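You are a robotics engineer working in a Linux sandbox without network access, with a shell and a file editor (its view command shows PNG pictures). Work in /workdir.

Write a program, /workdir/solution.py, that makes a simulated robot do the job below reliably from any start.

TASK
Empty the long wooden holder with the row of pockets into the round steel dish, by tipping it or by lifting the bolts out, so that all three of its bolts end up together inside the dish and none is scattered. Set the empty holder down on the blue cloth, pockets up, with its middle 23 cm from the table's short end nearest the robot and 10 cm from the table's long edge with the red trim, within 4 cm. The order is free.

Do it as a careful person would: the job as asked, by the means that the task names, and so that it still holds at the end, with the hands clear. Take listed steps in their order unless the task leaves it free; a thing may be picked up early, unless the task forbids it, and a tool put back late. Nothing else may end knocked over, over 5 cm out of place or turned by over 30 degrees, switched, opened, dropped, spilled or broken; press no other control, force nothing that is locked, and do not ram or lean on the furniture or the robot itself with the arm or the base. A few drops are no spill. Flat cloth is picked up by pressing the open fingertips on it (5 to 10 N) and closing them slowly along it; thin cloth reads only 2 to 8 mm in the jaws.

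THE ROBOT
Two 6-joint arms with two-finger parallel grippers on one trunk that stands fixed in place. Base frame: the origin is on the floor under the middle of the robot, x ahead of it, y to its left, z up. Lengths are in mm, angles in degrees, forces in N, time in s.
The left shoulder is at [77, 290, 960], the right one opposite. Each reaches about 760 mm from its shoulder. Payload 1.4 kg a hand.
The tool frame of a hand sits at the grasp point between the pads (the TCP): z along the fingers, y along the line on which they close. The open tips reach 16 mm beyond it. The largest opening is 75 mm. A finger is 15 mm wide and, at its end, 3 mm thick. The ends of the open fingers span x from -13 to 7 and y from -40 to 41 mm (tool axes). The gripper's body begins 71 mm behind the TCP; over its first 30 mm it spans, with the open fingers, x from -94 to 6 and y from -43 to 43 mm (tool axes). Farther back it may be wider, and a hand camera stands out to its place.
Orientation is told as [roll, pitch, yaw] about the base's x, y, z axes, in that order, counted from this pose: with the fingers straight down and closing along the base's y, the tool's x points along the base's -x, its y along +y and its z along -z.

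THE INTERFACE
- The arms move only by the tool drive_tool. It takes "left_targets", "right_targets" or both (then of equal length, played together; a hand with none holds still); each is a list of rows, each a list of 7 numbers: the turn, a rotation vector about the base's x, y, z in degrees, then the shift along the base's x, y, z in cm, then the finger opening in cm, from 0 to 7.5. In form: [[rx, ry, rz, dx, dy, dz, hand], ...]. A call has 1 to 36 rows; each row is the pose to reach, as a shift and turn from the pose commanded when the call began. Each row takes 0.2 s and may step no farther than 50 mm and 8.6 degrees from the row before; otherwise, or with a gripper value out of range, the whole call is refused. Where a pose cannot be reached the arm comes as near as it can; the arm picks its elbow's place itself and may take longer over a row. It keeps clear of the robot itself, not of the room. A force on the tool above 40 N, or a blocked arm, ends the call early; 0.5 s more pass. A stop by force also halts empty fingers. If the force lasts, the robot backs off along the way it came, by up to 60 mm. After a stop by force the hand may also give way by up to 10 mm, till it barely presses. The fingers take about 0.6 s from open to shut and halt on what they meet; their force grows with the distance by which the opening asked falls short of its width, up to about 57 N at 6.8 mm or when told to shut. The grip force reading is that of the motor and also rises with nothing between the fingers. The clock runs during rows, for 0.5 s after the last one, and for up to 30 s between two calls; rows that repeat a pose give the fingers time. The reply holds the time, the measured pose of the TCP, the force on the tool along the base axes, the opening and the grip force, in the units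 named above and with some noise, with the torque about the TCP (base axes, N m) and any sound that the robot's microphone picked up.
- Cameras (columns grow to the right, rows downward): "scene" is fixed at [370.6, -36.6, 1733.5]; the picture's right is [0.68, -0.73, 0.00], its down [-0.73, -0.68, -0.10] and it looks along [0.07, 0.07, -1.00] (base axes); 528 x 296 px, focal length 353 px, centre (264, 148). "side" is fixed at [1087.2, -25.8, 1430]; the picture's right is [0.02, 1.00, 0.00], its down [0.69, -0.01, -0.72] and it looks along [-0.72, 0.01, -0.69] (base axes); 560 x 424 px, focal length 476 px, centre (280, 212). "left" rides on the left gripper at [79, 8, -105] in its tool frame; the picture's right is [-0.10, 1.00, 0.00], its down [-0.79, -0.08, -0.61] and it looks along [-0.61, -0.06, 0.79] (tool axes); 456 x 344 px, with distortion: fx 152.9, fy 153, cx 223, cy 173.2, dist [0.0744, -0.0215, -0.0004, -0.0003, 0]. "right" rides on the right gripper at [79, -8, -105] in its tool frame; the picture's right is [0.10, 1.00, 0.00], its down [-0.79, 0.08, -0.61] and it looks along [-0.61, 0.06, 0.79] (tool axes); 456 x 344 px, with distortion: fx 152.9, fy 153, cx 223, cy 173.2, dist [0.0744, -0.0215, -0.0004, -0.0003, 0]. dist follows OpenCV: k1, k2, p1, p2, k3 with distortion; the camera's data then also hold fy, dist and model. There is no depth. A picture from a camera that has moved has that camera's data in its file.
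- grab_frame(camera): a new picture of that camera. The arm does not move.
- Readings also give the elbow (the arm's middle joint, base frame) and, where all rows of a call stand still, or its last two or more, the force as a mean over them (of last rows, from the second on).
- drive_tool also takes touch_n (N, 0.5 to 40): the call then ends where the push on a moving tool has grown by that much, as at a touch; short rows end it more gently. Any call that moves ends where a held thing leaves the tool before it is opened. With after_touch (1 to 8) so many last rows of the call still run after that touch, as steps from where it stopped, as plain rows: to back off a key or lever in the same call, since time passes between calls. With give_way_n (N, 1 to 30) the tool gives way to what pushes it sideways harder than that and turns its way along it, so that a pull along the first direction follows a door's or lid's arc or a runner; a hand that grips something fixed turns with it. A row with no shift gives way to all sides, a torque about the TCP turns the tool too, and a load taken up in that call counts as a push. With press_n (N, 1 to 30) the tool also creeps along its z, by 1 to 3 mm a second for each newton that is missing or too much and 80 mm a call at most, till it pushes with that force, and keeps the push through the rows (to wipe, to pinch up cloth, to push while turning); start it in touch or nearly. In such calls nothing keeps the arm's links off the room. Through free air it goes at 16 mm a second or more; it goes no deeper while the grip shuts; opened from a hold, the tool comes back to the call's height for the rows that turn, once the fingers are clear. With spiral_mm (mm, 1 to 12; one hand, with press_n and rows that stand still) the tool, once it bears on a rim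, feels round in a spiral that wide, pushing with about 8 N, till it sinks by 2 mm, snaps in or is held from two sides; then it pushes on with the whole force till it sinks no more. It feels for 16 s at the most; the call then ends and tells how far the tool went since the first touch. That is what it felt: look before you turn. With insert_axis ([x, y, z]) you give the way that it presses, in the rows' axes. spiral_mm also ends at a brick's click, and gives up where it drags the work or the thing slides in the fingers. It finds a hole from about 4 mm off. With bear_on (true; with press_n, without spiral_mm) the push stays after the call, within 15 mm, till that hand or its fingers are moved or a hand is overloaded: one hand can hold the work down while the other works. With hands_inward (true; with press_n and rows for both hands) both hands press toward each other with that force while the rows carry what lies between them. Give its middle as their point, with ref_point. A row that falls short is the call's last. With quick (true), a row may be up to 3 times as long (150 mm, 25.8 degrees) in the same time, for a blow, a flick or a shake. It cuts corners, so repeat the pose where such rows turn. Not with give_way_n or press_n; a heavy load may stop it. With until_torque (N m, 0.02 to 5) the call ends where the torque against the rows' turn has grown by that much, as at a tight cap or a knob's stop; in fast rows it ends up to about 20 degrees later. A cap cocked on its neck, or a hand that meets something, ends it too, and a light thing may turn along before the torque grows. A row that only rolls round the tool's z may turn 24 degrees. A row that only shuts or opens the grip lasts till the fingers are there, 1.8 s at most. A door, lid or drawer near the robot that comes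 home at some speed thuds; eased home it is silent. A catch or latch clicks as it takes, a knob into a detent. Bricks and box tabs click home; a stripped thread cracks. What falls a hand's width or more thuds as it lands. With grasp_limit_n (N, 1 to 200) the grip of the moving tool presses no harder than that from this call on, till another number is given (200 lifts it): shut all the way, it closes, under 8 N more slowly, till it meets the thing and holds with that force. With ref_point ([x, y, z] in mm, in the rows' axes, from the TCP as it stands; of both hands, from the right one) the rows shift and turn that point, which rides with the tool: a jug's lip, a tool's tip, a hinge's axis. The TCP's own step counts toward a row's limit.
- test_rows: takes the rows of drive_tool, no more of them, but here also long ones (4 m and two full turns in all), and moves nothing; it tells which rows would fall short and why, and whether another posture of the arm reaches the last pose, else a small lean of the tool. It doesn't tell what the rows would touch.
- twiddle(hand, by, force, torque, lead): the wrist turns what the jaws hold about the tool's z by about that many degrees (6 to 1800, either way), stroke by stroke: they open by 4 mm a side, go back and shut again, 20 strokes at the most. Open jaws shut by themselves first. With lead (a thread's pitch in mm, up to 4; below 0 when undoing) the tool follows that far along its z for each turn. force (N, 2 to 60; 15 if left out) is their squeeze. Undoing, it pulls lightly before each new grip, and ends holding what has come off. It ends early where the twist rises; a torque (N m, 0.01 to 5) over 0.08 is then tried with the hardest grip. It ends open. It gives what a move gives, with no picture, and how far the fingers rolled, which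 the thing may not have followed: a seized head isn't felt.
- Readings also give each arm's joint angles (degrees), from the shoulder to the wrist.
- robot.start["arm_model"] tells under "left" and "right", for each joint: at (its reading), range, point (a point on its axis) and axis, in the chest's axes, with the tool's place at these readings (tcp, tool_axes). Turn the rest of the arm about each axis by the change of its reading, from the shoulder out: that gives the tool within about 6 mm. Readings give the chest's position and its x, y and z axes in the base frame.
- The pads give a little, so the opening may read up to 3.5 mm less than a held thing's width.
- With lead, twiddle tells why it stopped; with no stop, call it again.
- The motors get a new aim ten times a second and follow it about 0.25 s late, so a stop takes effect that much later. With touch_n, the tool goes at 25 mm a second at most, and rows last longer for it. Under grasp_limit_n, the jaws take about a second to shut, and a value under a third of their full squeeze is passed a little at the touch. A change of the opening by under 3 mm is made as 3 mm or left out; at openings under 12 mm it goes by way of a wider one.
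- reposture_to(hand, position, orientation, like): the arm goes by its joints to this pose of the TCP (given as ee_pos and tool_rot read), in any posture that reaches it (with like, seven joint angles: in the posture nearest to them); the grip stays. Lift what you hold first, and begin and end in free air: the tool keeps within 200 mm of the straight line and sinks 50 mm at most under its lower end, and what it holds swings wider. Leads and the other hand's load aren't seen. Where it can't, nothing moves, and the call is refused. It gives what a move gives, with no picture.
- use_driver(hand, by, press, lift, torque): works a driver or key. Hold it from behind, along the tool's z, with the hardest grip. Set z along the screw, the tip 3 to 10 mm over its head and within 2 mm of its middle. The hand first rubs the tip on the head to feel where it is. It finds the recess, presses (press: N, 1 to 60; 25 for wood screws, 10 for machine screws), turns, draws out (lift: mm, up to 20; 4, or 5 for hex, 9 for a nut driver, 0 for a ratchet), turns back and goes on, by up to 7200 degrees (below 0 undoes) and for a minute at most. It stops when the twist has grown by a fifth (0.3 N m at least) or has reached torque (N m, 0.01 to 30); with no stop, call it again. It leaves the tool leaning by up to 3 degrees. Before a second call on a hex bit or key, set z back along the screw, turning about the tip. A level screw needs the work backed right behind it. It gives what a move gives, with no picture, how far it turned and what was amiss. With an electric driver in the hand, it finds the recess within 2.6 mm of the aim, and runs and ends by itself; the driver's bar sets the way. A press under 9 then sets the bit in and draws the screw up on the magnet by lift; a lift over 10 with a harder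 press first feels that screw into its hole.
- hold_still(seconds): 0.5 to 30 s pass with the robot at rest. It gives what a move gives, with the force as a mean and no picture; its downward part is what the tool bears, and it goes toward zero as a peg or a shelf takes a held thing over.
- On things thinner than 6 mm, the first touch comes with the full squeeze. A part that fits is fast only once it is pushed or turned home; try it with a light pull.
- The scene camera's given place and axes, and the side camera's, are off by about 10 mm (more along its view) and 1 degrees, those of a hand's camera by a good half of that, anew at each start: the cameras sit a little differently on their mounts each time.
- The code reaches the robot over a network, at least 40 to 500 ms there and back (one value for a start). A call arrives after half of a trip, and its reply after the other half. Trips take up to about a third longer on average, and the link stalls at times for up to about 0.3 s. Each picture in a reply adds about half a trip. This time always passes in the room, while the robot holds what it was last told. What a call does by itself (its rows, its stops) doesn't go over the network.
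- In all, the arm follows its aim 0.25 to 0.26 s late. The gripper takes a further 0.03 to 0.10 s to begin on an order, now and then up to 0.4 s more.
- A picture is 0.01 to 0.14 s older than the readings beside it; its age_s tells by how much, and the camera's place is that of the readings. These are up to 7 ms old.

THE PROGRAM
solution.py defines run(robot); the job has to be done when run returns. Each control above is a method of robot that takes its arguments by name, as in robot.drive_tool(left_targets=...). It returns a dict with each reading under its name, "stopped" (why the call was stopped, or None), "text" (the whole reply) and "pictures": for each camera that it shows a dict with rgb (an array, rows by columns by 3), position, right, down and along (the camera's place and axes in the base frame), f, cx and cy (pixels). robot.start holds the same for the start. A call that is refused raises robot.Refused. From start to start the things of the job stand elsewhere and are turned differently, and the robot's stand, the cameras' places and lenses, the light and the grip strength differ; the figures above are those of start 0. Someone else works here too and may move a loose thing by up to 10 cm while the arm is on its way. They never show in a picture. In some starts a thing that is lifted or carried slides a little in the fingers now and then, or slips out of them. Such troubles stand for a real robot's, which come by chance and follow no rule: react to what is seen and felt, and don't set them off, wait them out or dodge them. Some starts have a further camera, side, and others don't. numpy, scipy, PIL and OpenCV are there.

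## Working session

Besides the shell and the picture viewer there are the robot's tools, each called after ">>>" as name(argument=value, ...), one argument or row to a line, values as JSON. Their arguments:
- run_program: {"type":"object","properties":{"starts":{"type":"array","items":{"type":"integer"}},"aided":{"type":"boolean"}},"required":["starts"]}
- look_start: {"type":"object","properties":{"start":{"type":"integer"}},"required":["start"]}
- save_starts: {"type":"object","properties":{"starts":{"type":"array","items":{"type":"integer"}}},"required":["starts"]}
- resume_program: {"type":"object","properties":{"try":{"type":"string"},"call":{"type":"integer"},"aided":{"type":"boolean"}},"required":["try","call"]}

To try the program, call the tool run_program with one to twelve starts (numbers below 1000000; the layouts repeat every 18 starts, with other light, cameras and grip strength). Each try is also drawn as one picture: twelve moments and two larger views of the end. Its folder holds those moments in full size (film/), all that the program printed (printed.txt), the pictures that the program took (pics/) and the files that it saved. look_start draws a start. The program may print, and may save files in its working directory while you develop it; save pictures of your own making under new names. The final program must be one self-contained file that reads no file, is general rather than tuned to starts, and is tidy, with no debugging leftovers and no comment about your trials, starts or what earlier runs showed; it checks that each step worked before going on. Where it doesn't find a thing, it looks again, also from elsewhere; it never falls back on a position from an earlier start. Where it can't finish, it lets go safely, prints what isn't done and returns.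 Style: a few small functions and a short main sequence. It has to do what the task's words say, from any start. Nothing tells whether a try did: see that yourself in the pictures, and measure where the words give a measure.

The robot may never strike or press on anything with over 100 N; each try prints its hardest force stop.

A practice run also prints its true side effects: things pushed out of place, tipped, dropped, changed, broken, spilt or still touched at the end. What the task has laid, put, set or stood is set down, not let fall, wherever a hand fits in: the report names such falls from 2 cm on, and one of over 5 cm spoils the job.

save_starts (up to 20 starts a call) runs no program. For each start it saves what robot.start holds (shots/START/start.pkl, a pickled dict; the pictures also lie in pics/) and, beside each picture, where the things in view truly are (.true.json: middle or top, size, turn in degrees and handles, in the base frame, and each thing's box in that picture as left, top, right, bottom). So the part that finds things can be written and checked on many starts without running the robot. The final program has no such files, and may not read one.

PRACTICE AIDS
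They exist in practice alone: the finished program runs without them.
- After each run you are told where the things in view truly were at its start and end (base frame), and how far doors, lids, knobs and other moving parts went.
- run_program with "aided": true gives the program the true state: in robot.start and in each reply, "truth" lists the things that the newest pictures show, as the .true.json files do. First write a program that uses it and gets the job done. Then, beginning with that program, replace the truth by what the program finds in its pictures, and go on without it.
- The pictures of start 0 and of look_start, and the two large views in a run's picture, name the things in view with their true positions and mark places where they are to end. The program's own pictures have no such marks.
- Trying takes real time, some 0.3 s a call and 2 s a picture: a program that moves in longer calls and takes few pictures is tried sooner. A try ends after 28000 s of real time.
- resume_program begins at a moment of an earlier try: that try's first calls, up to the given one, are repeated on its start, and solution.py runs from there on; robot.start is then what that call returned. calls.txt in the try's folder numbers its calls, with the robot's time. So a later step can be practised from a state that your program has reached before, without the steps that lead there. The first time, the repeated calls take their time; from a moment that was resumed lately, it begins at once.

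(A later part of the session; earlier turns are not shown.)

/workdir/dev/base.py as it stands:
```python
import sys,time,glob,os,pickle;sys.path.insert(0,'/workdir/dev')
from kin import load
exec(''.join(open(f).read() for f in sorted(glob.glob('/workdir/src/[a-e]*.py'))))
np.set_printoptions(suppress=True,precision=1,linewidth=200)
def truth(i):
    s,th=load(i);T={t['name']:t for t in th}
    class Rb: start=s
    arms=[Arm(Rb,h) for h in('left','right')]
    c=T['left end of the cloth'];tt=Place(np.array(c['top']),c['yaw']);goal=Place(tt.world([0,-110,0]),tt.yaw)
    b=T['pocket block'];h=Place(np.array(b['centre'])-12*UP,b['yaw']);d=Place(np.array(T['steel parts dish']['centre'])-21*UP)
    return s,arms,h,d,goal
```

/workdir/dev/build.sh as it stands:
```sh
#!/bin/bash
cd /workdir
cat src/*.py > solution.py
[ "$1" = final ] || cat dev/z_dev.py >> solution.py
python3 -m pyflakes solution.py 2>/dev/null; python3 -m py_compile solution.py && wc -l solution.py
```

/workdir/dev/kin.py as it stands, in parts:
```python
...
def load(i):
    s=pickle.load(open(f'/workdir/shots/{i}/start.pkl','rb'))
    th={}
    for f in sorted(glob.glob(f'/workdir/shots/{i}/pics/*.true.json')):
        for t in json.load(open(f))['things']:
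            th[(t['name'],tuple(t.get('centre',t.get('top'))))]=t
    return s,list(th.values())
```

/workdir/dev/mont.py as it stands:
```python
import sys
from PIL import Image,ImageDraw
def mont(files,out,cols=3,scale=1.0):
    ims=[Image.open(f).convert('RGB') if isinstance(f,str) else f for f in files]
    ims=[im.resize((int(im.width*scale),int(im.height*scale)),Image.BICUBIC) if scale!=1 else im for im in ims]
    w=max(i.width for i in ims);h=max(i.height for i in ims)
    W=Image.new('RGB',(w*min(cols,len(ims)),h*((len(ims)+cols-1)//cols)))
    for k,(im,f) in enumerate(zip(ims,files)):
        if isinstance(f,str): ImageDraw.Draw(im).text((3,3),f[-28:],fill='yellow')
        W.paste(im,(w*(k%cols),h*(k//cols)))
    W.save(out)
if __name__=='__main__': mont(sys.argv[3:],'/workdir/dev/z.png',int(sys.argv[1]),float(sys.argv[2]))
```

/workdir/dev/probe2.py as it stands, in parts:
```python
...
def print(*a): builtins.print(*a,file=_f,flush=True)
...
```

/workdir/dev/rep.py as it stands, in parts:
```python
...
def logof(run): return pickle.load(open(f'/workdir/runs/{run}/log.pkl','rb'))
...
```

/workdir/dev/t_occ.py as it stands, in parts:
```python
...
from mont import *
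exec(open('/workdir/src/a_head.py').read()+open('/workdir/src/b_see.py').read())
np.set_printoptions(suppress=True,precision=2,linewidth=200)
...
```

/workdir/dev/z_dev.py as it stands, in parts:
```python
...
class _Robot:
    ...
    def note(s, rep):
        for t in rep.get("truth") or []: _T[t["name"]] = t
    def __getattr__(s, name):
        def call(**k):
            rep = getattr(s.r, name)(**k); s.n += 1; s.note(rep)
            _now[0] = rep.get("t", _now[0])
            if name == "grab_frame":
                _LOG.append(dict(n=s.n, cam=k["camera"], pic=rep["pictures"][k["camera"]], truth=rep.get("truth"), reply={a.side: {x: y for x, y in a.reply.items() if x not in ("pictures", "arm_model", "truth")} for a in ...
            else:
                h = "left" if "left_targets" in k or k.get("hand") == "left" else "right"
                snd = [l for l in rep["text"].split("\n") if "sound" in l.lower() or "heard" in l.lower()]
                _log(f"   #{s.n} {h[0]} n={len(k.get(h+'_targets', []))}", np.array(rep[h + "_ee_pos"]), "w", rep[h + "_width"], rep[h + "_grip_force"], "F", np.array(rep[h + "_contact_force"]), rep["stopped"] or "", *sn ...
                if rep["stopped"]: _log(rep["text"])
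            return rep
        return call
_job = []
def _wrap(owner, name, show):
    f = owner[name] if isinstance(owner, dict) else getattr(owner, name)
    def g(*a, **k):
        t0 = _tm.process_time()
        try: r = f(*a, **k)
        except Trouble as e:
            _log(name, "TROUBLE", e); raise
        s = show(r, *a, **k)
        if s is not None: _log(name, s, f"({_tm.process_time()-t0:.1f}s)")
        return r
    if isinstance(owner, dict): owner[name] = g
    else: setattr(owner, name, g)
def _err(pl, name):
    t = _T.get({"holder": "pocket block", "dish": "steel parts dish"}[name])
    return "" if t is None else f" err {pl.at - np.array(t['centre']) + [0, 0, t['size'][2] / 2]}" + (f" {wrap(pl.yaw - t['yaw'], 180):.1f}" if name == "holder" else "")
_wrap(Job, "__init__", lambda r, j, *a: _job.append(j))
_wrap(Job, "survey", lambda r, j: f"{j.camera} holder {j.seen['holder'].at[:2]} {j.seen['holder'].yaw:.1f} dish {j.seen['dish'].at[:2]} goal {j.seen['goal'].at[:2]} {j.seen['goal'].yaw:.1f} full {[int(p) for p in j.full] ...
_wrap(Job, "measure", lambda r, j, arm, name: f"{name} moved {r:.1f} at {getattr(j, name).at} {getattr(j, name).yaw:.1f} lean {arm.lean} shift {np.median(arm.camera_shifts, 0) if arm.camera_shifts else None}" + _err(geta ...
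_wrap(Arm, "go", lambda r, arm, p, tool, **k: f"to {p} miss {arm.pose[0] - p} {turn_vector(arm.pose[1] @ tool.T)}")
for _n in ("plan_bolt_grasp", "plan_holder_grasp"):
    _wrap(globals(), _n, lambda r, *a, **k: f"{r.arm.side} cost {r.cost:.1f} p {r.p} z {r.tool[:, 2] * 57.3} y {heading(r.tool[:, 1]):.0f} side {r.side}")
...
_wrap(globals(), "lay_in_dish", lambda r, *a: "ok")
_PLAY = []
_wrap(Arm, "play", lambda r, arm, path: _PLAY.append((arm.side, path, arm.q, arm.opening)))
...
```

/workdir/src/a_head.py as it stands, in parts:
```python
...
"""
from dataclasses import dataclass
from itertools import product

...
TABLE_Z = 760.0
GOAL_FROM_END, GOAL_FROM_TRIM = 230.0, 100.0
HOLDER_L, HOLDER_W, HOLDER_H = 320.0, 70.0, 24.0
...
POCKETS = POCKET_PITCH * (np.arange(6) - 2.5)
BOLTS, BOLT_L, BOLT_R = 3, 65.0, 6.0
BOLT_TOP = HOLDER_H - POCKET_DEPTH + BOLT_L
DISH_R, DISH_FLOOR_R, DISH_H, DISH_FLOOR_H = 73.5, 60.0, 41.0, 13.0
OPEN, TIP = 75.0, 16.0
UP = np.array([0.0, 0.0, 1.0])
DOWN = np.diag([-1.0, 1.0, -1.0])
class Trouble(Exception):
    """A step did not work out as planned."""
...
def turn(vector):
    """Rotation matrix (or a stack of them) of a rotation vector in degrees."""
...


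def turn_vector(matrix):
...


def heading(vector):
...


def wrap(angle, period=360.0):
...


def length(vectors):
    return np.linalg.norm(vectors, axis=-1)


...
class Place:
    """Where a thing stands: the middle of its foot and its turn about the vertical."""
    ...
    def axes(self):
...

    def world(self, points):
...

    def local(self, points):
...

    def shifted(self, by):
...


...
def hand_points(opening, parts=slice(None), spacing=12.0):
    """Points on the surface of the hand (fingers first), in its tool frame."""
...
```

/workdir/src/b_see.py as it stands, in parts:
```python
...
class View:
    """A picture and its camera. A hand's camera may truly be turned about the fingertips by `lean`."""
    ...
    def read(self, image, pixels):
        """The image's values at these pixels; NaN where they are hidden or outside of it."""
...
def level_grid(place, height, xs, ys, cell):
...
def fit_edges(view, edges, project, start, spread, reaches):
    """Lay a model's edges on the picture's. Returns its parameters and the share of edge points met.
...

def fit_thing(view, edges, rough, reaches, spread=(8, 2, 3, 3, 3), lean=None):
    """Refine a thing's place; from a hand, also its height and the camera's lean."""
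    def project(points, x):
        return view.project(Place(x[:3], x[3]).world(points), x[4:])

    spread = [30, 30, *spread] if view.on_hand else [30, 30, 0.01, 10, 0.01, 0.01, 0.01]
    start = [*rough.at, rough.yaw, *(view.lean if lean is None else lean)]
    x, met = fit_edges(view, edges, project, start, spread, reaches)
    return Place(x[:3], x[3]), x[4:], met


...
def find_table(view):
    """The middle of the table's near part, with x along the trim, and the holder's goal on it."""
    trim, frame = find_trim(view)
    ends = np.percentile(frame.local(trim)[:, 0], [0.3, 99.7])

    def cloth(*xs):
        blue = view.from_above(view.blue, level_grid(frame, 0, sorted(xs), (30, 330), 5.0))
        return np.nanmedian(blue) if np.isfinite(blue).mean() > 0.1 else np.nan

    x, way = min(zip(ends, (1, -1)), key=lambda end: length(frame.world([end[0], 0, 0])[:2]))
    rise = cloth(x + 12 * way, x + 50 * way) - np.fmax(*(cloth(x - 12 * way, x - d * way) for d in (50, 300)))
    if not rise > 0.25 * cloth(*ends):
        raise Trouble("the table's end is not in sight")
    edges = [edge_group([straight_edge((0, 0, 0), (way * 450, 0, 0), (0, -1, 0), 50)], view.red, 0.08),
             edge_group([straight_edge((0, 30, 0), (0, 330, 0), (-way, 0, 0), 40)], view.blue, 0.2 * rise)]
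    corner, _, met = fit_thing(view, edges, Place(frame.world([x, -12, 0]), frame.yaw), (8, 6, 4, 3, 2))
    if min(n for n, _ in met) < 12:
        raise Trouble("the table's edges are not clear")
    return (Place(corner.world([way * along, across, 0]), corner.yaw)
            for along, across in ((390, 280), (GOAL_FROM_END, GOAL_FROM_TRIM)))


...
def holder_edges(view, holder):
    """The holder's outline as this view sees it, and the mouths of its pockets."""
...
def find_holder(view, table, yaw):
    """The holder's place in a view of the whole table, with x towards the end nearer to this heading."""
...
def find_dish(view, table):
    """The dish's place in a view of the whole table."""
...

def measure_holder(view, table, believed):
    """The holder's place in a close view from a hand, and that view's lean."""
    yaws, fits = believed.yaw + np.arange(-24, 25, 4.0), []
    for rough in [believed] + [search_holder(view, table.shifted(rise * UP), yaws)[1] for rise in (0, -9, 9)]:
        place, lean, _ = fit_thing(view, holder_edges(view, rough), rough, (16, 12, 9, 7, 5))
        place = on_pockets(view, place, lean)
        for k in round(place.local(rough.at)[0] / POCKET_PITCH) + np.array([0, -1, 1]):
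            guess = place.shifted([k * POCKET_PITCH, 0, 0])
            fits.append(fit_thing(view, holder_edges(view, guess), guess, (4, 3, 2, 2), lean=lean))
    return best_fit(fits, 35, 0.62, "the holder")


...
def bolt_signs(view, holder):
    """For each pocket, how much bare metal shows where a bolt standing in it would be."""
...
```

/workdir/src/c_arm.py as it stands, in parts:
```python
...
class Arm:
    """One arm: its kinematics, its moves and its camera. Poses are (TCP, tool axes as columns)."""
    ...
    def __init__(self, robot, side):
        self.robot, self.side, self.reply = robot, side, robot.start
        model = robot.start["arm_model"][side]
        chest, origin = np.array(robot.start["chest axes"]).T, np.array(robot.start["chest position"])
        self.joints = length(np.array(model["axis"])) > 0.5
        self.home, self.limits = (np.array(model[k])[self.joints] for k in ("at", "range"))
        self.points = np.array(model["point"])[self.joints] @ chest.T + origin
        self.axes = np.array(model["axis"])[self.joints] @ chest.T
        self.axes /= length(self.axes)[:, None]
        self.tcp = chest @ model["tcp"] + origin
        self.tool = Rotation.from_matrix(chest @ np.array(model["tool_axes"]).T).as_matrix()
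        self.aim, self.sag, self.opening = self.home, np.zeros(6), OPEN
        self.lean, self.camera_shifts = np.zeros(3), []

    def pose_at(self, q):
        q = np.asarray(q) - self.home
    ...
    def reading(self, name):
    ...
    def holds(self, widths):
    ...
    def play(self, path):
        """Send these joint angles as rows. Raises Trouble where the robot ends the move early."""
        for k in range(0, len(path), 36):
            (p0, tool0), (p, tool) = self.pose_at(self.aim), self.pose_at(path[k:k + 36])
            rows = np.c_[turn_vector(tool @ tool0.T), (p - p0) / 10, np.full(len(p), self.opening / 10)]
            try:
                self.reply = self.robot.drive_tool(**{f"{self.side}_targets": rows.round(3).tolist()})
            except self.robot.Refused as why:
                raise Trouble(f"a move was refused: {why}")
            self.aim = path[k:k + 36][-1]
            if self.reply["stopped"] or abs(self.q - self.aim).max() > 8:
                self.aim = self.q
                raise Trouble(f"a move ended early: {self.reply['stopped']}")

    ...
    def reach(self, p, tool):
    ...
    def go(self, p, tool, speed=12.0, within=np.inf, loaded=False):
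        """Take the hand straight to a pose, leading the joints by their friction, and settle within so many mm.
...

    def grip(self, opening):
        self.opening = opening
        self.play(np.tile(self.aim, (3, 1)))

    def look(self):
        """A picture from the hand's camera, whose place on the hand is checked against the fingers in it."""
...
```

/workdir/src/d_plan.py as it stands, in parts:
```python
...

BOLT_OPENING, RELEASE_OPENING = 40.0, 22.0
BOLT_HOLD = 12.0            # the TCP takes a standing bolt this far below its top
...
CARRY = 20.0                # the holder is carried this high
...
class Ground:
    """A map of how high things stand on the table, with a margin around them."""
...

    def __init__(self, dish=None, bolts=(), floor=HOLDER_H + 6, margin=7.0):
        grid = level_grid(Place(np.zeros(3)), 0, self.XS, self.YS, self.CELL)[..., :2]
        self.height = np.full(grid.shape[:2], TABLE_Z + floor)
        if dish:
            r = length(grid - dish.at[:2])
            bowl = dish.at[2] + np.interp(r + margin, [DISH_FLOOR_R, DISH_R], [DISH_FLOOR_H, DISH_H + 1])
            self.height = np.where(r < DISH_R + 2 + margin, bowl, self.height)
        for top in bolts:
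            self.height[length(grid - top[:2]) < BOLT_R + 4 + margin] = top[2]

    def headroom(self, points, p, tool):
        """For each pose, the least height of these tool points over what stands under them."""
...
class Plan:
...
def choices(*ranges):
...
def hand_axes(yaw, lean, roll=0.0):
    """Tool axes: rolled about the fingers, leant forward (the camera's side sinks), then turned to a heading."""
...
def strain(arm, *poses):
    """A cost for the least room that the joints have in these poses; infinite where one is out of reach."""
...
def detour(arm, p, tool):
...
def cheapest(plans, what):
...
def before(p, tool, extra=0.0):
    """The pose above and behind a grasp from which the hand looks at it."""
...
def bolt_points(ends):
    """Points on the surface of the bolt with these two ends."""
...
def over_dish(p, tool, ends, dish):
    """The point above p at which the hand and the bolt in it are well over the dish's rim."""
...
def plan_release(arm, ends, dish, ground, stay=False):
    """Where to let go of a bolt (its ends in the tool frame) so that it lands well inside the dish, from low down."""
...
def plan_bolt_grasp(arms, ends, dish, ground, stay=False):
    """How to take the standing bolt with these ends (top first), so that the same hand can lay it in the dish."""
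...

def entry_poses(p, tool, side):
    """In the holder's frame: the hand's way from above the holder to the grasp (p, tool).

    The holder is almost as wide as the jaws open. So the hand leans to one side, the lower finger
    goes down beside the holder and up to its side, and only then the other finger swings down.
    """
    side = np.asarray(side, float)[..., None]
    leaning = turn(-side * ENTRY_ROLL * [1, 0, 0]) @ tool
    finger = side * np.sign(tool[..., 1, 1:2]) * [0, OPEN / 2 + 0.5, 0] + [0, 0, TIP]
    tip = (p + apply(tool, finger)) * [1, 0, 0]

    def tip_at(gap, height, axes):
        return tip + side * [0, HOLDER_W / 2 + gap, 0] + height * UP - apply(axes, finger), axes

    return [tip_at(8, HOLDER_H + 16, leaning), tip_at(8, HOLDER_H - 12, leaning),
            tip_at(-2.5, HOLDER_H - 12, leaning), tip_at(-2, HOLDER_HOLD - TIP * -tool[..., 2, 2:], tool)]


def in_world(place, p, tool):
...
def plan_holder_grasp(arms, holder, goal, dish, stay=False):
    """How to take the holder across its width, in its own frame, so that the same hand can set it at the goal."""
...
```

```bash
cd /workdir; cp -r src src_v1; python3 - <<'E'
import re
def sub(f,a,b,n=1):
    s=open(f).read(); assert s.count(a)>=1,(f,a); open(f,'w').write(s.replace(a,b) if n==0 else s.replace(a,b,n))
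f='src/b_see.py'
sub(f,'''def fit_thing(view, edges, rough, reaches, spread=(8, 2, 3, 3, 3), lean=None):
    """Refine a thing's place; from a hand, also its height and the camera's lean."""
    def project(points, x):
        return view.project(Place(x[:3], x[3]).world(points), x[4:])

    spread = [30, 30, *spread] if view.on_hand else [30, 30, 0.01, 10, 0.01, 0.01, 0.01]
    start = [*rough.at, rough.yaw, *(view.lean if lean is None else lean)]
    x, met = fit_edges(view, edges, project, start, spread, reaches)
    return Place(x[:3], x[3]), x[4:], met
''','''def fit_thing(view, edges, rough, reaches, spread=(0.01, 10, 0.01, 0.01, 0.01), lean=None):
    """Refine a thing's place. `spread` tells how free its height, its turn and the camera's lean are."""
    def project(points, x):
        return view.project(Place(x[:3], x[3]).world(points), x[4:])

    start = [*rough.at, rough.yaw, *(view.lean if lean is None else lean)]
    x, met = fit_edges(view, edges, project, start, [30, 30, *spread], reaches)
    return Place(x[:3], x[3]), x[4:], met
''')
sub(f,'''    return (Place(corner.world([way * along, across, 0]), corner.yaw)
            for along, across in ((390, 280), (GOAL_FROM_END, GOAL_FROM_TRIM)))''',
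'''    return corner.shifted([way * 390, 280, 0]), corner.shifted([way * GOAL_FROM_END, GOAL_FROM_TRIM, 0])''')
sub(f,'''def measure_holder(view, table, believed):
    """The holder's place in a close view from a hand, and that view's lean."""
    yaws, fits = believed.yaw + np.arange(-24, 25, 4.0), []
''','''def find_things(view, last_holder):
    """The places of the table, the goal, the holder and the dish. The holder's size sets the view's scale."""
    table, _ = find_table(view)
    holder = find_holder(view, table, (last_holder or table).yaw)
    true_to_size = fit_thing(view, holder_edges(view, holder)[:1], holder, (3, 2, 2), (20, 10, 0.01, 0.01, 0.01))[0]
    view.eye = view.eye + holder.at - true_to_size.at
    table, goal = find_table(view)
    return {"table": table, "goal": goal, "holder": holder, "dish": find_dish(view, table)}


def measure_holder(view, table, believed):
    """The holder's place in a close view from a hand, and that view's lean."""
    yaws, spread, fits = believed.yaw + np.arange(-24, 25, 4.0), (8, 2, 3, 3, 3), []
''')
sub(f,'rough, (16, 12, 9, 7, 5))','rough, (16, 12, 9, 7, 5), spread)')
sub(f,'guess, (4, 3, 2, 2), lean=lean))','guess, (4, 3, 2, 2), spread, lean))')
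open(f,'a').write('''
def find_strays(view, first, seen):
    return []


def measure_stray(view, table, believed):
    raise Trouble("the loose bolt is not in sight")


def dish_changed(view, earlier, dish):
    return False


''')
f='src/c_arm.py'
sub(f,'''        self.lean, self.camera_shifts = np.zeros(3), []
''','''        self.lean, self.camera_shifts = np.zeros(3), []
        self.adrift = False     # a move ended early, so the pose last commanded is known only roughly
''')
sub(f,'''                self.aim = self.q
''','''                self.aim, self.adrift = self.q, True
''')
sub(f,'''    def grip(self, opening):
''','''    def lower(self, p, tool):
        """Lower the hand to this pose and on, step by step, till something bears it."""
        self.go(p, tool, speed=4, loaded=True)
        for depth in range(8, 49, 8):
            height = self.pose[0][2]
            self.go(p - depth * UP, tool, speed=4, loaded=True)
            if height - self.pose[0][2] < 3:
                return
        raise Trouble("the hand does not meet the table")

    def rise(self, by, speed=8.0):
        p, tool = self.pose
        self.go(p + by * UP, tool, speed)

    def anchor(self):
        """Command the aim anew as an absolute pose."""
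        p, tool = self.pose_at(self.aim)
        like = np.array(self.reading("joint angles"))
        like[self.joints] = self.aim
        orientation = Rotation.from_matrix(tool @ DOWN).as_euler("xyz", degrees=True)
        with suppress(self.robot.Refused):
            self.reply = self.robot.reposture_to(hand=self.side, position=p.tolist(),
                                                 orientation=orientation.tolist(), like=like.tolist())
        self.adrift = False

    def grip(self, opening):
''')
sub('src/a_head.py','from dataclasses import dataclass\n','from contextlib import suppress\nfrom dataclasses import dataclass\n')
f='src/d_plan.py'
sub(f,'BOLT_OPENING, RELEASE_OPENING = 40.0, 22.0','BOLT_OPENING, STRAY_OPENING, RELEASE_OPENING = 40.0, 48.0, 22.0')
sub(f,'''    def __init__(self, dish=None, bolts=(), floor=HOLDER_H + 6, margin=7.0):
        grid = level_grid(Place(np.zeros(3)), 0, self.XS, self.YS, self.CELL)[..., :2]
        self.height = np.full(grid.shape[:2], TABLE_Z + floor)
''','''    def __init__(self, dish=None, bolts=(), holder=None, floor=HOLDER_H + 6, margin=7.0):
        grid = level_grid(Place(np.zeros(3)), 0, self.XS, self.YS, self.CELL)
        self.height = np.full(grid.shape[:2], TABLE_Z + floor)
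        if holder:
            inside = abs(holder.local(grid)[..., :2]) < [HOLDER_L / 2 + margin, HOLDER_W / 2 + margin]
            self.height[inside.all(-1)] = holder.at[2] + HOLDER_H
        grid = grid[..., :2]
''')
sub(f,'''def entry_poses(''','''def plan_stray_grasp(arms, stray, low, high, stay=False):
    """How to take a lying bolt, with the fingertips down on both sides of it. `low` is the fingers' ground."""
    flip, skew, lean, offset = choices((0, 180), range(-48, 49, 8), range(0, 56, 5), (0, -16, 16))
    tool = hand_axes(stray.yaw + flip + skew, lean)
    p = stray.world(np.outer(offset, [1, 0, 0])) - TIP * tool[..., 2]
    room = np.minimum(low.headroom(hand_points(STRAY_OPENING, slice(2)), p, tool),
                      high.headroom(hand_points(STRAY_OPENING, slice(2, None)), p, tool))
    awkward = 0.4 * lean + 0.02 * skew ** 2 + 0.5 * abs(offset) + np.where(room > -5, 3 * np.maximum(4 - room, 0), np.inf)
    plans = []
    for arm in arms:
        cost = awkward + strain(arm, (p - 15 * UP, tool), (p + 40 * UP, tool), before(p, tool, 20))
        cost += stay * detour(arm, p, tool)
        plans.append(Plan(cost.min(), arm, p[cost.argmin()], tool[cost.argmin()]))
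    return cheapest(plans, "the loose bolt")


def entry_poses(''')
E
cat > src/e_job.py <<'E'
# ---------------------------------------------------------------- the job

BOLT_WIDTHS, HOLDER_WIDTHS = (3.0, 15.0), (63.0, 73.0)      # what the opening reads with these in the fingers
NEAR_ENOUGH = 16.0                                          # the holder counts as at its goal within this
MISS_DOUBT = 0.08                                           # an empty grasp takes this off a pocket's sign of a bolt
STRAY_TRIES, ROUNDS = 4, 24
MEASURES = {"holder": measure_holder, "dish": measure_dish, "stray": measure_stray}


@dataclass
class Held:
    """A bolt in the fingers: its ends in the tool frame, and the pocket that it came from."""
    arm: Arm
    ends: np.ndarray
    pocket: float = None


class Job:
    """What is known of the things on the table, in the frame in which the hands find them."""

    def __init__(self, robot):
        self.robot, self.arms = robot, [Arm(robot, side) for side in ("left", "right")]
        self.cameras = [camera for camera in ("scene", "side") if camera in robot.start["pictures"]]
        self.holder = self.dish = self.stray = self.held = None
        self.camera, self.seen = None, {}   # the last overview's camera and the places found in it
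        self.first, self.last = {}, {}      # each fixed camera's first and latest view
        self.offsets = {}                   # by how much the hands find a thing elsewhere than a camera does
        self.full, self.emptied, self.missed = [], [], []
        self.delivered, self.slipped, self.stray_tries = 0, False, 0

    def bolt(self, pocket):
        return self.holder.world([[pocket, 0, BOLT_TOP], [pocket, 0, BOLT_TOP - BOLT_L]])

    def bolt_tops(self, but=None):
        """The tops of all bolts that may still stand in the holder."""
        if self.delivered == BOLTS:
            return []
        return [self.bolt(x)[0] for x in POCKETS if x not in (but, self.held and self.held.pocket, *self.emptied)]

    def ground(self, but=None):
        return Ground(self.dish, self.bolt_tops(but)) if self.holder else Ground(floor=100)

    def travel(self, arm, q):
        travel(arm, q, self.ground(), *[bolt_points(self.held.ends)] if self.held else [])

    def park(self):
        for arm in self.arms:
            if not arm.parked:
                self.travel(arm, arm.PARKED)
            if arm.adrift:
                arm.anchor()

    def grab(self, camera):
        return View(self.robot.grab_frame(camera=camera)["pictures"][camera])

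    def overviews(self):
        """Pictures of the table: from the fixed cameras with the arms out of the way, then from each hand."""
        self.park()
        self.first = self.first or {camera: self.grab(camera) for camera in self.cameras}
        for camera in self.cameras[:1] + self.cameras:
            yield camera, self.grab(camera)
        for arm in self.arms:
            self.travel(arm, arm.home)
            view = arm.look()
            self.park()
            yield arm.side, view

    def survey(self):
        """Find the goal, the holder, the dish and the bolts in one picture."""
        for camera, view in self.overviews():
            with suppress(Trouble):
                self.seen, self.camera = find_things(view, self.holder), camera
                self.holder, self.dish = self.as_hands_find("holder"), self.as_hands_find("dish")
                return self.count_bolts(view)
        raise Trouble("the table's corner, the holder and the dish are not all in sight")

    def count_bolts(self, view):
        """Tell where the bolts are that are not yet in the dish: lying loose, or in which pockets."""
        strays = []
        if self.camera in self.first and self.stray_tries < STRAY_TRIES:
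            strays = find_strays(view, self.first[self.camera], self.seen)
        if self.slipped and not strays and self.camera in self.last:
            self.delivered += dish_changed(view, self.last[self.camera], self.seen["dish"])
        self.slipped, self.last[self.camera] = False, view
        self.seen["stray"] = strays[0] if strays else None
        self.stray = self.as_hands_find("stray") if strays else None
        signs = bolt_signs(view, self.seen["holder"]) - MISS_DOUBT * np.array([self.missed.count(x) for x in POCKETS])
        likely = [x for sign, x in sorted(zip(signs, POCKETS), reverse=True) if sign > -0.01 and x not in self.emptied]
        self.full = likely[:max(BOLTS - self.delivered - bool(self.held) - len(strays), 0)]

    def as_hands_find(self, name):
        offsets = self.offsets.get((self.camera, name)) or self.offsets.get((self.camera, "holder")) or [np.zeros(3)]
        return Place(self.seen[name].at + np.median(offsets[-3:], 0) * [1, 1, 0], self.seen[name].yaw)

    def measure(self, arm, name, within=np.inf):
        """Find a thing with this hand's camera. Returns how far it is from its believed place; None if not within."""
        believed = getattr(self, name)
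        try:
            place, lean = MEASURES[name](arm.look(), self.seen["table"], believed)
        except Trouble:
            return None
        moved = max(length(place.at - believed.at), 2 * abs(place.yaw - believed.yaw) * (name == "holder"))
        if moved > within:
            return None
        setattr(self, name, place)
        arm.lean = lean
        if name != "stray" and length(place.at - self.seen[name].at) < 45:
            self.offsets.setdefault((self.camera, name), []).append(place.at - self.seen[name].at)
        return moved

    def home_in(self, name, plan_for, look_from):
        """Bring a hand over a thing, and follow it till the hand's camera finds it where it is expected."""
        plan, extra = plan_for(self.arms, False), 0
        for _ in range(6):
            self.travel(plan.arm, plan.arm.reach(*look_from(plan, extra)))
            moved = self.measure(plan.arm, name)
            if moved is None:
                extra = (extra + 30) % 90
                continue
            last, plan = plan, plan_for([plan.arm], True)
            if moved < 12 and length(turn_vector(plan.tool @ last.tool.T)) < 16:
                return plan
        raise Trouble(f"the hand's camera does not find the {name}")

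    def approach(self, name, plan_for, look_from, descend):
        """Home in on a thing, go down to it and check from there that it has stayed; else rise and look again."""
        doubted = None
        for _ in range(3):
            plan = self.home_in(name, plan_for, look_from)
            place = getattr(self, name)
            descend(plan)
            if self.measure(plan.arm, name, within=15) is not None or doubted and length(place.at - doubted.at) < 12:
                return plan, getattr(self, name).at - place.at
            doubted = place
            plan.arm.rise(45)
        raise Trouble(f"the {name} does not stay in its place")


def lift_bolt(job, arm, ends, pocket=None):
    """Close the fingers on the bolt with these ends and lift it."""
    arm.grip(0)
    if not arm.holds(BOLT_WIDTHS):
        job.missed.append(pocket)
        job.cameras.reverse()
        raise Trouble("no bolt came between the fingers")
    p, tool = arm.pose
    job.held = Held(arm, (ends - p) @ tool * [1, 0, 1], pocket)
    arm.rise(38, speed=6)


def take_standing_bolt(job):
    """Lift the outermost bolt out of its pocket."""
    pocket = max(job.full, key=abs)

    def plan_for(arms, stay):
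        return plan_bolt_grasp(arms, job.bolt(pocket), job.dish, job.ground(but=pocket), stay)

    def descend(plan):
        plan.arm.opening = BOLT_OPENING
        plan.arm.go(plan.p + 35 * UP, plan.tool)
        plan.arm.go(plan.p, plan.tool)

    plan, correction = job.approach("holder", plan_for, lambda plan, extra: before(plan.p, plan.tool, extra), descend)
    plan.arm.go(plan.p + correction, plan.tool, within=3)
    lift_bolt(job, plan.arm, job.bolt(pocket), pocket)


def take_stray_bolt(job):
    """Pick up a bolt that has fallen on the cloth or on the holder."""
    def plan_for(arms, stay):
        on_holder = job.seen["stray"].at[2] > TABLE_Z + HOLDER_H / 2
        low = Ground(job.dish, job.bolt_tops(), None if on_holder else job.holder, floor=-50, margin=3)
        return plan_stray_grasp(arms, job.stray, low, job.ground(), stay)

    job.stray_tries += 1
    plan = job.home_in("stray", plan_for, lambda plan, extra: before(plan.p, plan.tool, 20 + extra))
    arm = plan.arm
    arm.opening = STRAY_OPENING
    arm.go(plan.p + 40 * UP, plan.tool)
    arm.go(plan.p + 22 * UP, plan.tool, within=4)
    arm.lower(plan.p + 8 * UP, plan.tool)
    p, tool = arm.pose
    lying = Place(job.stray.at + (p + TIP * tool[:, 2] - job.stray.at) * UP, heading(tool[:, 0]))
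    lift_bolt(job, arm, lying.world([[-BOLT_L / 2, 0, BOLT_R], [BOLT_L / 2, 0, BOLT_R]]))
    job.stray_tries = 0


def let_go(job, plan):
    """Open the fingers a little, so that the bolt lies down, and draw the hand back."""
    arm = plan.arm
    arm.grip(RELEASE_OPENING)
    job.held = None
    arm.go(plan.p + 12 * UP - 12 * plan.tool[:, 2], plan.tool, speed=6)
    arm.go(plan.p + 65 * UP, plan.tool)
    arm.opening = OPEN


def lay_in_dish(job):
    """Lower the held bolt into the dish and let go of it there."""
    held = job.held

    def plan_for(_, stay):
        return cheapest([plan_release(held.arm, held.ends, job.dish, job.ground(), stay)], "the dish")

    def above(plan, extra=0):
        return over_dish(plan.p, plan.tool, held.ends, job.dish) + extra * (UP - plan.tool[:, 2]), plan.tool

    def descend(plan):
        held.arm.go(above(plan)[0] - 15 * UP, plan.tool)
        held.arm.go(plan.p, plan.tool, speed=8)

    plan, _ = job.approach("dish", plan_for, above, descend)
    if not held.arm.holds(BOLT_WIDTHS):
        raise Trouble("the bolt has slipped out of the fingers")
    job.delivered += 1
    job.emptied.append(held.pocket)
    let_go(job, plan)


def goal_for(job):
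    """The holder's goal, at the height at which the hand finds the table and with the least turn."""
    shift = job.seen["goal"].at - job.seen["holder"].at
    goal = job.as_hands_find("holder").at + shift + (job.holder.at[2] - TABLE_Z) * UP
    return Place(goal, job.holder.yaw + wrap(job.seen["goal"].yaw - job.holder.yaw, 180))


def take_holder(job):
    """Close a hand across the holder's width. Returns that arm."""
    def plan_for(arms, stay):
        return plan_holder_grasp(arms, job.holder, goal_for(job), job.dish, stay)

    def look_from(plan, extra):
        return in_world(job.holder, *before(plan.p, plan.tool, extra))

    def descend(plan):
        plan.arm.go(*in_world(job.holder, *entry_poses(plan.p, plan.tool, plan.side)[0]))

    plan, _ = job.approach("holder", plan_for, look_from, descend)
    for pose in entry_poses(plan.p, plan.tool, plan.side)[1:]:
        plan.arm.go(*in_world(job.holder, *pose), speed=6, within=3)
    plan.arm.grip(HOLDER_W - 11)
    if not plan.arm.holds(HOLDER_WIDTHS):
        raise Trouble("the holder did not come between the fingers")
    return plan.arm


def move_holder(job):
    """Carry the holder low over the cloth and set it down at the goal."""
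    arm, goal = take_holder(job), goal_for(job)
    p, tool = job.holder.local(arm.pose[0]) * [1, 0, 1], job.holder.axes.T @ arm.pose[1]
    for place, speed in ((job.holder, 5), (goal, 10)):
        arm.go(*in_world(place, p + CARRY * UP, tool), speed, within=6, loaded=place is goal)
        if not arm.holds(HOLDER_WIDTHS):
            raise Trouble("the holder has slipped out of the fingers")
    arm.lower(*in_world(goal, p, tool))
    arm.grip(OPEN)
    arm.rise(50)
    job.stray_tries = 0


def recover(job):
    """After a trouble: set the holder down if it is held, keep a bolt that is still held, and raise the hands."""
    if job.held and not job.held.arm.holds(BOLT_WIDTHS):
        job.held, job.slipped = None, True
    for arm in [arm for arm in job.arms if not arm.parked]:
        with suppress(Trouble):
            if arm.holds(HOLDER_WIDTHS):
                arm.lower(*arm.pose)
        with suppress(Trouble):
            if not job.held:
                arm.grip(OPEN if arm.opening > STRAY_OPENING else BOLT_OPENING)
            arm.rise(np.clip(TABLE_Z + 130 - arm.pose[0][2], 5, 100))
        arm.opening = arm.opening if job.held else OPEN


def give_up_bolt(job):
    """Lay a bolt that could not be brought to the dish on the free cloth at the goal."""
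    spot, held = Place(job.as_hands_find("goal").at - DISH_FLOOR_H * UP), job.held
    plan = cheapest([plan_release(held.arm, held.ends, spot, Ground(holder=job.holder, floor=0))], "the cloth")
    job.travel(held.arm, held.arm.reach(plan.p + 90 * UP, plan.tool))
    held.arm.go(plan.p, plan.tool, speed=8)
    let_go(job, plan)


def holder_is_placed(job):
    return bool(job.seen) and length(job.seen["holder"].at - job.seen["goal"].at) < NEAR_ENOUGH


def next_step(job):
    """Look over the table and do what is next. Returns False when there is nothing more to do."""
    job.survey()
    if job.held:
        lay_in_dish(job)
    elif job.stray or job.full:
        (take_stray_bolt if job.stray else take_standing_bolt)(job)
        lay_in_dish(job)
    elif not holder_is_placed(job):
        move_holder(job)
    else:
        return False
    return True


def finish(job):
    """Leave the hands empty and clear of the things, and say what is not done."""
    with suppress(Trouble):
        if job.held:
            give_up_bolt(job)
        job.park()
    if job.delivered < BOLTS or job.stray:
        print(f"Not done: {max(BOLTS - job.delivered, 1)} of the bolts not known to be in the dish.")
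    if not holder_is_placed(job):
        print("Not done: the holder is not known to stand at its place.")


def run(robot):
    job = Job(robot)
    for _ in range(ROUNDS):
        try:
            if not next_step(job):
                break
        except Trouble as trouble:
            print(f"Trying again: {trouble}.")
            recover(job)
    finish(job)
E
python3 - <<'E'
s=open('/workdir/dev/z_dev.py').read()
s=s.replace('''            rep = getattr(s.r, name)(**k); s.n += 1; s.note(rep)
''','''            rep = _hook(s, name, k); s.n += 1; s.note(rep)
''')
s=s.replace('''_job = []
''','''_job = []
import os as _os, json as _js
_start = _os.getcwd().split("start")[-1].split("/")[0]
_drops = _js.load(open("/workdir/dev/drops.json")).get(_start, []) if _os.path.exists("/workdir/dev/drops.json") else []
_carry = {"held": None, "n": 0, "k": -1}
def _hook(s, name, k):
    """drops: [which carry, which call of it, share of the rows]"""
    job = _job[0] if _job else None
    if name == "drive_tool" and job and job.held:
        if _carry["held"] is not job.held: _carry.update(held=job.held, n=0, k=_carry["k"] + 1)
        _carry["n"] += 1
        for which, call, share in _drops:
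            if which == _carry["k"] and call == _carry["n"]:
                key = job.held.arm.side + "_targets"; rows = k[key][:max(1, int(len(k[key]) * share))]
                s.r.drive_tool(**{key: rows + [rows[-1][:6] + [2.5]] * 4})
                rep = dict(s.r.drive_tool(**{key: [[0] * 7] * 4})); rep["stopped"] = "DEV drop"
                return rep
    return getattr(s.r, name)(**k)
''')
s=s.replace('''lambda r, j, arm, name: f"{name} moved {r:.1f} at''','''lambda r, j, arm, name, **k: f"{name} moved {r and round(r, 1)} at''')
s=s.replace('''    t = _T.get({"holder": "pocket block", "dish": "steel parts dish"}[name])''','''    t = _T.get({"holder": "pocket block", "dish": "steel parts dish"}.get(name))''')
s=s.replace('lambda r, arm, p, tool, **k: f"to','lambda r, arm, p, tool, *a, **k: f"to')
s=s.replace('("plan_bolt_grasp", "plan_holder_grasp")','("plan_bolt_grasp", "plan_holder_grasp", "plan_stray_grasp")')
s=s.replace('''full {[int(p) for p in j.full]}")''','''full {[int(p) for p in j.full]} stray {j.stray} delivered {j.delivered}")''')
s=s.replace('''_PLAY = []''','''_wrap(Arm, "anchor", lambda r, arm: f"q - aim {arm.q - arm.aim}")
_PLAY = []''')
open('/workdir/dev/z_dev.py','w').write(s)
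E
echo '{"0":[[0,2,0.25],[1,2,0.4],[2,1,0.95]],"13":[[0,2,0.3],[1,1,0.95],[2,2,0.8]],"6":[[0,2,0.45],[1,2,0.15],[2,2,0.55]],"16":[[0,2,0.2],[1,2,0.35],[2,4,0.5]]}' > dev/drops.json
sed -i 's/^STRAY_TRIES, ROUNDS = 4, 24/STRAY_TRIES, ROUNDS = 4, 24/' src/e_job.py; dev/build.sh; sed -i 's/^STRAY_TRIES, ROUNDS = 4, 24/STRAY_TRIES, ROUNDS = 4, 5/' solution.py; python3 -c "
import pickle;s=pickle.load(open('/workdir/shots/0/start.pkl','rb'));print(s['left_joint angles'])"; ls runs/010_start13
```

```text
1260 solution.py
[31.1, 15.6, 0.0, 83.7, 80.6, 89.8, 30.8]
calls.txt
film
film.png
log.pkl
log.txt
pics
play.pkl
printed.txt
solution.py
```

>>> run_program(
  starts=[0,13,6,16],
  aided=true,
)

```text
start 0: the program ran to its end; ended at 161 s after 71 calls; force stops 0; side effects: none; picture: runs/011_start0/film.png
truly, at the start (base frame, mm): cone bolt middle [400.0, 47.0, 804.0], turned -44.0 degrees; steel parts dish middle [635.0, 72.0, 781.0], turned -45.0 degrees; cone bolt middle [436.0, 12.0, 804.0], turned -24.0 degrees; sleeved bolt middle [473.0, -22.0, 804.0], turned -4.0 degrees; pocket block middle [491.0, -39.0, 772.0], turned -44.0 degrees; left end of the cloth top [552.0, -56.0, 760.0], turned -45.0 degrees; digital scale tare button middle [655.0, 185.0, 779.0], slid to -0.0 (shut 0.0, open 2.0)
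truly, at the end (base frame, mm): cone bolt middle [438.0, 67.0, 792.0], turned -44.0 degrees; steel parts dish middle [635.0, 72.0, 781.0], turned -45.0 degrees; cone bolt middle [530.0, -3.0, 792.0], turned -33.0 degrees; sleeved bolt middle [473.0, -22.0, 804.0], turned -4.0 degrees; pocket block middle [491.0, -39.0, 772.0], turned -44.0 degrees; left end of the cloth top [552.0, -56.0, 760.0], turned -45.0 degrees
truly, parts that move: digital scale tare button slides from 0 (shut) to 2 (open) mm: -0 at the start, -0 to -0 on the way, -0 at the end; black-headed key turns from 0 (shut) to 50 (open) degrees: 0 at the start, 0 to 0 on the way, 0 at the end; steel key turns from 0 (shut) to 50 (open) degrees: -0 at the start, -0 to -0 on the way, -0 at the end
Trying again: a move ended early: DEV drop.
Trying again: a move ended early: DEV drop.
Trying again: no bolt came between the fingers.
Trying again: no bolt came between the fingers.
Trying again: no bolt came between the fingers.
Not done: 3 of the bolts not known to be in the dish.
Not done: the holder is not known to stand at its place.

start 13: the program ran to its end; ended at 94 s after 46 calls; force stops 0; side effects: none; picture: runs/011_start13/film.png
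truly, at the start (base frame, mm): cone bolt middle [544.0, -21.0, 804.0], turned -45.0 degrees; steel parts dish middle [724.0, -17.0, 781.0], turned -45.0 degrees; cone bolt middle [579.0, -56.0, 804.0], turned -25.0 degrees; sleeved bolt middle [614.0, -91.0, 804.0], turned -5.0 degrees; pocket block middle [632.0, -109.0, 772.0], turned -45.0 degrees; left end of the cloth top [516.0, -21.0, 760.0], turned -45.0 degrees
truly, at the end (base frame, mm): cone bolt middle [587.0, -20.0, 816.0], turned -63.0 degrees; steel parts dish middle [724.0, -17.0, 781.0], turned -45.0 degrees; cone bolt middle [579.0, -56.0, 804.0], turned -25.0 degrees; sleeved bolt middle [614.0, -91.0, 804.0], turned -5.0 degrees; pocket block middle [632.0, -109.0, 772.0], turned -45.0 degrees; left end of the cloth top [516.0, -21.0, 760.0], turned -45.0 degrees
truly, parts that move: digital scale tare button slides from 0 (shut) to 2 (open) mm: -0 at the start, -0 to -0 on the way, -0 at the end; black-headed key turns from 0 (shut) to 50 (open) degrees: 0 at the start, 0 to 0 on the way, 0 at the end
Trying again: a move ended early: DEV drop.
Trying again: no bolt came between the fingers.
Trying again: no bolt came between the fingers.
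Trying again: a bolt or the dish is out of reach.
Trying again: a bolt or the dish is out of reach.
Not done: 3 of the bolts not known to be in the dish.
Not done: the holder is not known to stand at its place.

start 6: the program ran to its end; ended at 180 s after 76 calls; force stops 0; side effects: none; picture: runs/011_start6/film.png
truly, at the start (base frame, mm): cone bolt middle [456.0, 86.0, 804.0], turned -44.0 degrees; steel parts dish middle [739.0, 25.0, 781.0], turned 163.0 degrees; cone bolt middle [492.0, 51.0, 804.0], turned -24.0 degrees; sleeved bolt middle [527.0, 16.0, 804.0], turned -4.0 degrees; pocket block middle [545.0, -2.0, 772.0], turned -44.0 degrees; left end of the cloth top [552.0, -56.0, 760.0], turned -45.0 degrees; digital scale tare button middle [653.0, 188.0, 779.0], slid to -0.0 (shut 0.0, open 2.0)
truly, at the end (base frame, mm): cone bolt middle [596.0, 56.0, 765.0], turned -150.0 degrees; steel parts dish middle [739.0, 25.0, 781.0], turned 163.0 degrees; cone bolt middle [550.0, 26.0, 788.0], turned 95.0 degrees; sleeved bolt middle [531.0, 6.0, 804.0], turned 1.0 degrees; pocket block middle [545.0, -2.0, 772.0], turned -44.0 degrees; left end of the cloth top [552.0, -56.0, 760.0], turned -45.0 degrees
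truly, parts that move: digital scale tare button slides from 0 (shut) to 2 (open) mm: -0 at the start, -0 to -0 on the way, -0 at the end; black-headed key turns from 0 (shut) to 50 (open) degrees: 0 at the start, 0 to 0 on the way, 0 at the end; steel key turns from 0 (shut) to 50 (open) degrees: -0 at the start, -0 to -0 on the way, -0 at the end
Trying again: a move ended early: DEV drop.
Trying again: a move ended early: DEV drop.
Trying again: no bolt came between the fingers.
Trying again: no bolt came between the fingers.
Trying again: no bolt came between the fingers.
Not done: 3 of the bolts not known to be in the dish.
Not done: the holder is not known to stand at its place.

start 16: the program ran to its end; ended at 156 s after 70 calls; force stops 0; side effects: none; picture: runs/011_start16/film.png
truly, at the start (base frame, mm): cone bolt middle [416.0, 60.0, 804.0], turned -61.0 degrees; steel parts dish middle [641.0, 66.0, 781.0], turned -45.0 degrees; cone bolt middle [440.0, 16.0, 804.0], turned -41.0 degrees; sleeved bolt middle [464.0, -28.0, 804.0], turned -21.0 degrees; pocket block middle [476.0, -50.0, 772.0], turned -61.0 degrees; left end of the cloth top [552.0, -56.0, 760.0], turned -45.0 degrees; digital scale tare button middle [662.0, 178.0, 779.0], slid to -0.0 (shut 0.0, open 2.0)
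truly, at the end (base frame, mm): cone bolt middle [460.0, 10.0, 789.0], turned -138.0 degrees; steel parts dish middle [641.0, 66.0, 781.0], turned -45.0 degrees; cone bolt middle [507.0, 1.0, 792.0], turned -1.0 degrees; sleeved bolt middle [464.0, -28.0, 804.0], turned -21.0 degrees; pocket block middle [476.0, -50.0, 772.0], turned -61.0 degrees; left end of the cloth top [552.0, -56.0, 760.0], turned -45.0 degrees
truly, parts that move: digital scale tare button slides from 0 (shut) to 2 (open) mm: -0 at the start, -0 to -0 on the way, -0 at the end; black-headed key turns from 0 (shut) to 50 (open) degrees: 0 at the start, 0 to 0 on the way, 0 at the end; steel key turns from 0 (shut) to 50 (open) degrees: -0 at the start, -0 to -0 on the way, -0 at the end
Trying again: a move ended early: DEV drop.
Trying again: a move ended early: DEV drop.
Trying again: no bolt came between the fingers.
Trying again: no bolt came between the fingers.
Trying again: no bolt came between the fingers.
Not done: 3 of the bolts not known to be in the dish.
Not done: the holder is not known to stand at its place.
```

```bash
cd /workdir; cat > /tmp/a.py <<'E'
exec(open('/workdir/dev/rep.py').read())
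ims=[]
for run in ('011_start0','011_start13','011_start6','011_start16'):
    LL=logof(run)
    for cam in('scene','side'):
        L=[e for e in LL if e['cam']==cam];e=L[-1];v=View(e['pic'])
        b=[t for t in e['truth'] if t['name']=='pocket block'][0]
        c=v.project(np.array(b['centre'])+[40,40,0]).astype(int)
        ims.append(Image.fromarray(e['pic']['rgb']).crop((c[0]-80,c[1]-70,c[0]+80,c[1]+70)))
        if cam=='scene': print(run,[(t['centre'],t['size'],t.get('yaw'),[ (k,t[k]) for k in t if k not in('name','centre','size','yaw','box')]) for t in e['truth'] if 'bolt' in t['name']])
mont(ims,'/workdir/dev/z.png',4,2.6)
E
python3 /tmp/a.py; grep -h -A3 anchor runs/011_start0/log.txt | cut -c1-200 | head; grep -v '^ *[0-9.]* *#' runs/011_start13/log.txt | grep -v ' go to' | cut -c1-200 | tail -22
```

```text
011_start0 [([438.0, 67.0, 792.0], [12.0, 12.0, 65.0], -44.0, [('tilt', 0), ('foot_top_z', [760.0, 825.0])]), ([530.0, -3.0, 792.0], [12.0, 12.0, 65.0], -33.0, [('tilt', 0), ('foot_top_z', [760.0, 825.0])]), ([473.0, -22.0, 804.0], [12.0, 12.0, 65.0], -4.0, [('tilt', 0), ('foot_top_z', [772.0, 837.0])])]
011_start13 [([587.0, -20.0, 816.0], [12.0, 12.0, 65.0], -63.0, [('tilt', 0), ('foot_top_z', [784.0, 849.0])]), ([579.0, -56.0, 804.0], [12.0, 12.0, 65.0], -25.0, [('tilt', 0), ('foot_top_z', [772.0, 837.0])]), ([614.0, -91.0, 804.0], [12.0, 12.0, 65.0], -5.0, [('tilt', 0), ('foot_top_z', [772.0, 837.0])])]
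011_start6 [([596.0, 56.0, 765.0], [12.0, 12.0, 65.0], -150.0, [('tilt', 92), ('foot_top_z', [757.0, 773.0])]), ([550.0, 26.0, 788.0], [12.0, 12.0, 65.0], 95.0, [('tilt', 93), ('foot_top_z', [779.0, 798.0])]), ([531.0, 6.0, 804.0], [12.0, 12.0, 65.0], 1.0, [('tilt', 20), ('foot_top_z', [771.0, 838.0])])]
011_start16 [([460.0, 10.0, 789.0], [12.0, 12.0, 65.0], -138.0, [('tilt', 92), ('foot_top_z', [780.0, 798.0])]), ([507.0, 1.0, 792.0], [12.0, 12.0, 65.0], -1.0, [('tilt', 0), ('foot_top_z', [760.0, 825.0])]), ([464.0, -28.0, 804.0], [12.0, 12.0, 65.0], -21.0, [('tilt', 0), ('foot_top_z', [772.0, 837.0])])]
  39.5 anchor q - aim [-0.1  0.6 -0.5  0.4 -0.3 -0.1] (0.0s)
  39.5 bolt_signs [ 2.9 18.3 16.7  3.8  3.8  3.2] (0.0s)
  39.5 survey scene holder [483.4 -49.5] -41.7 dish [622.5  66.5] goal [ 472.7 -139. ] -43.8 full [-75, -25, 75] stray None delivered 0 (0.7s)
  39.5 plan_bolt_grasp left cost 25.1 p [441.9   3.  825. ] z [  0.    0.  -57.3] y -60 side 0 (1.1s)
--
  80.2 anchor q - aim [ 0.2  0.2 -0.2  0.   0.3  0.1] (0.0s)
  80.2 bolt_signs [ 3.2  1.6 16.8  3.9  3.6  3.5] (0.0s)
  80.2 survey scene holder [483.5 -49.5] -41.7 dish [625.4  69.3] goal [ 472.8 -139. ] -43.8 full [-25, 25, 75] stray None delivered 0 (0.7s)
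  80.2 plan_bolt_grasp right cost 30.9 p [536.8 -88.7 824. ] z [ 19.3  -3.4 -53.8] y 80 side 0 (0.6s)
  43.0 plan_bolt_grasp right cost 40.3 p [543.9 -21.4 823.5] z [ 28.2  -5.  -49.6] y 80 side 0 (0.3s)
  49.2 travel miss [1.1 1.1 1.6] (0.0s)
  49.2 measure holder moved 11.8 at [ 636.  -119.7  752.2] -45.3 lean [ 2.  -2.2 -0.5] shift [-7.9  3.9 13.9] err [  4.  -10.7  -7.8] -0.3 (0.6s)
  49.2 plan_bolt_grasp right cost 50.6 p [545.5 -30.4 815.7] z [ 28.2  -5.  -49.6] y 80 side 0 (0.2s)
  54.4 measure holder moved 2.9 at [ 638.4 -118.5  753.4] -45.4 lean [ 2.5 -2.9 -0.4] shift [-7.9  3.9 13.9] err [ 6.4 -9.5 -6.6] -0.4 (0.6s)
  59.7 go TROUBLE out of reach
  64.8 bolt_signs [13.8  3.7 15.6  0.6  2.7  2.8] (0.0s)
  64.8 survey side holder [ 624.8 -108. ] -45.0 dish [725.1 -12.8] goal [431.8 -91.1] -45.4 full [-25, -125, -75] stray None delivered 0 (0.6s)
  64.8 plan_bolt_grasp left cost 37.7 p [535.  -17.4 823.5] z [ 14.3 -24.8 -49.6] y 30 side 0 (0.3s)
  70.8 travel miss [0.7 0.1 1.4] (0.0s)
  70.8 measure holder moved 10.2 at [ 634.6 -110.5  758.7] -45.2 lean [ 0.1 -1.4  0.7] shift [-1.2  2.2  4. ] err [ 2.6 -1.5 -1.3] -0.2 (0.5s)
  70.8 plan_bolt_grasp left cost 41.2 p [544.5 -20.2 822.2] z [ 21.9 -18.4 -49.6] y 50 side 0 (0.2s)
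  73.8 travel miss [ 0.1  2.  -5.1] (0.0s)
  73.8 measure holder moved 1.2 at [ 634.9 -110.7  759.8] -45.2 lean [-0.2 -1.4  0.7] shift [-1.1  2.1  3.9] err [ 2.9 -1.7 -0.2] -0.2 (0.6s)
  73.8 plan_bolt_grasp left cost 40.2 p [544.9 -20.3 823.3] z [ 21.9 -18.4 -49.6] y 50 side 0 (0.2s)
  78.8 measure holder moved 1.1 at [ 634.7 -110.8  758.8] -45.3 lean [ 0.2 -1.5  0.8] shift [-1.1  2.2  4. ] err [ 2.7 -1.8 -1.2] -0.3 (0.6s)
  93.1 bolt_signs [ 4.2 21.8 20.6  2.7  2.1  3.4] (0.0s)
  93.1 survey scene holder [ 629.3 -110.8] -45.6 dish [723.1 -18.5] goal [434.6 -93.8] -46.0 full [-75, -25, 125] stray None delivered 0 (0.7s)
  93.1 plan_bolt_grasp TROUBLE a bolt or the dish is out of reach
  93.1 bolt_signs [ 4.1 21.5 21.3  2.7  2.3  3.4] (0.0s)
  93.1 survey scene holder [ 629.3 -110.8] -45.6 dish [723.1 -18.5] goal [434.6 -93.8] -46.1 full [-75, -25, 125] stray None delivered 0 (0.6s)
  93.1 plan_bolt_grasp TROUBLE a bolt or the dish is out of reach
```

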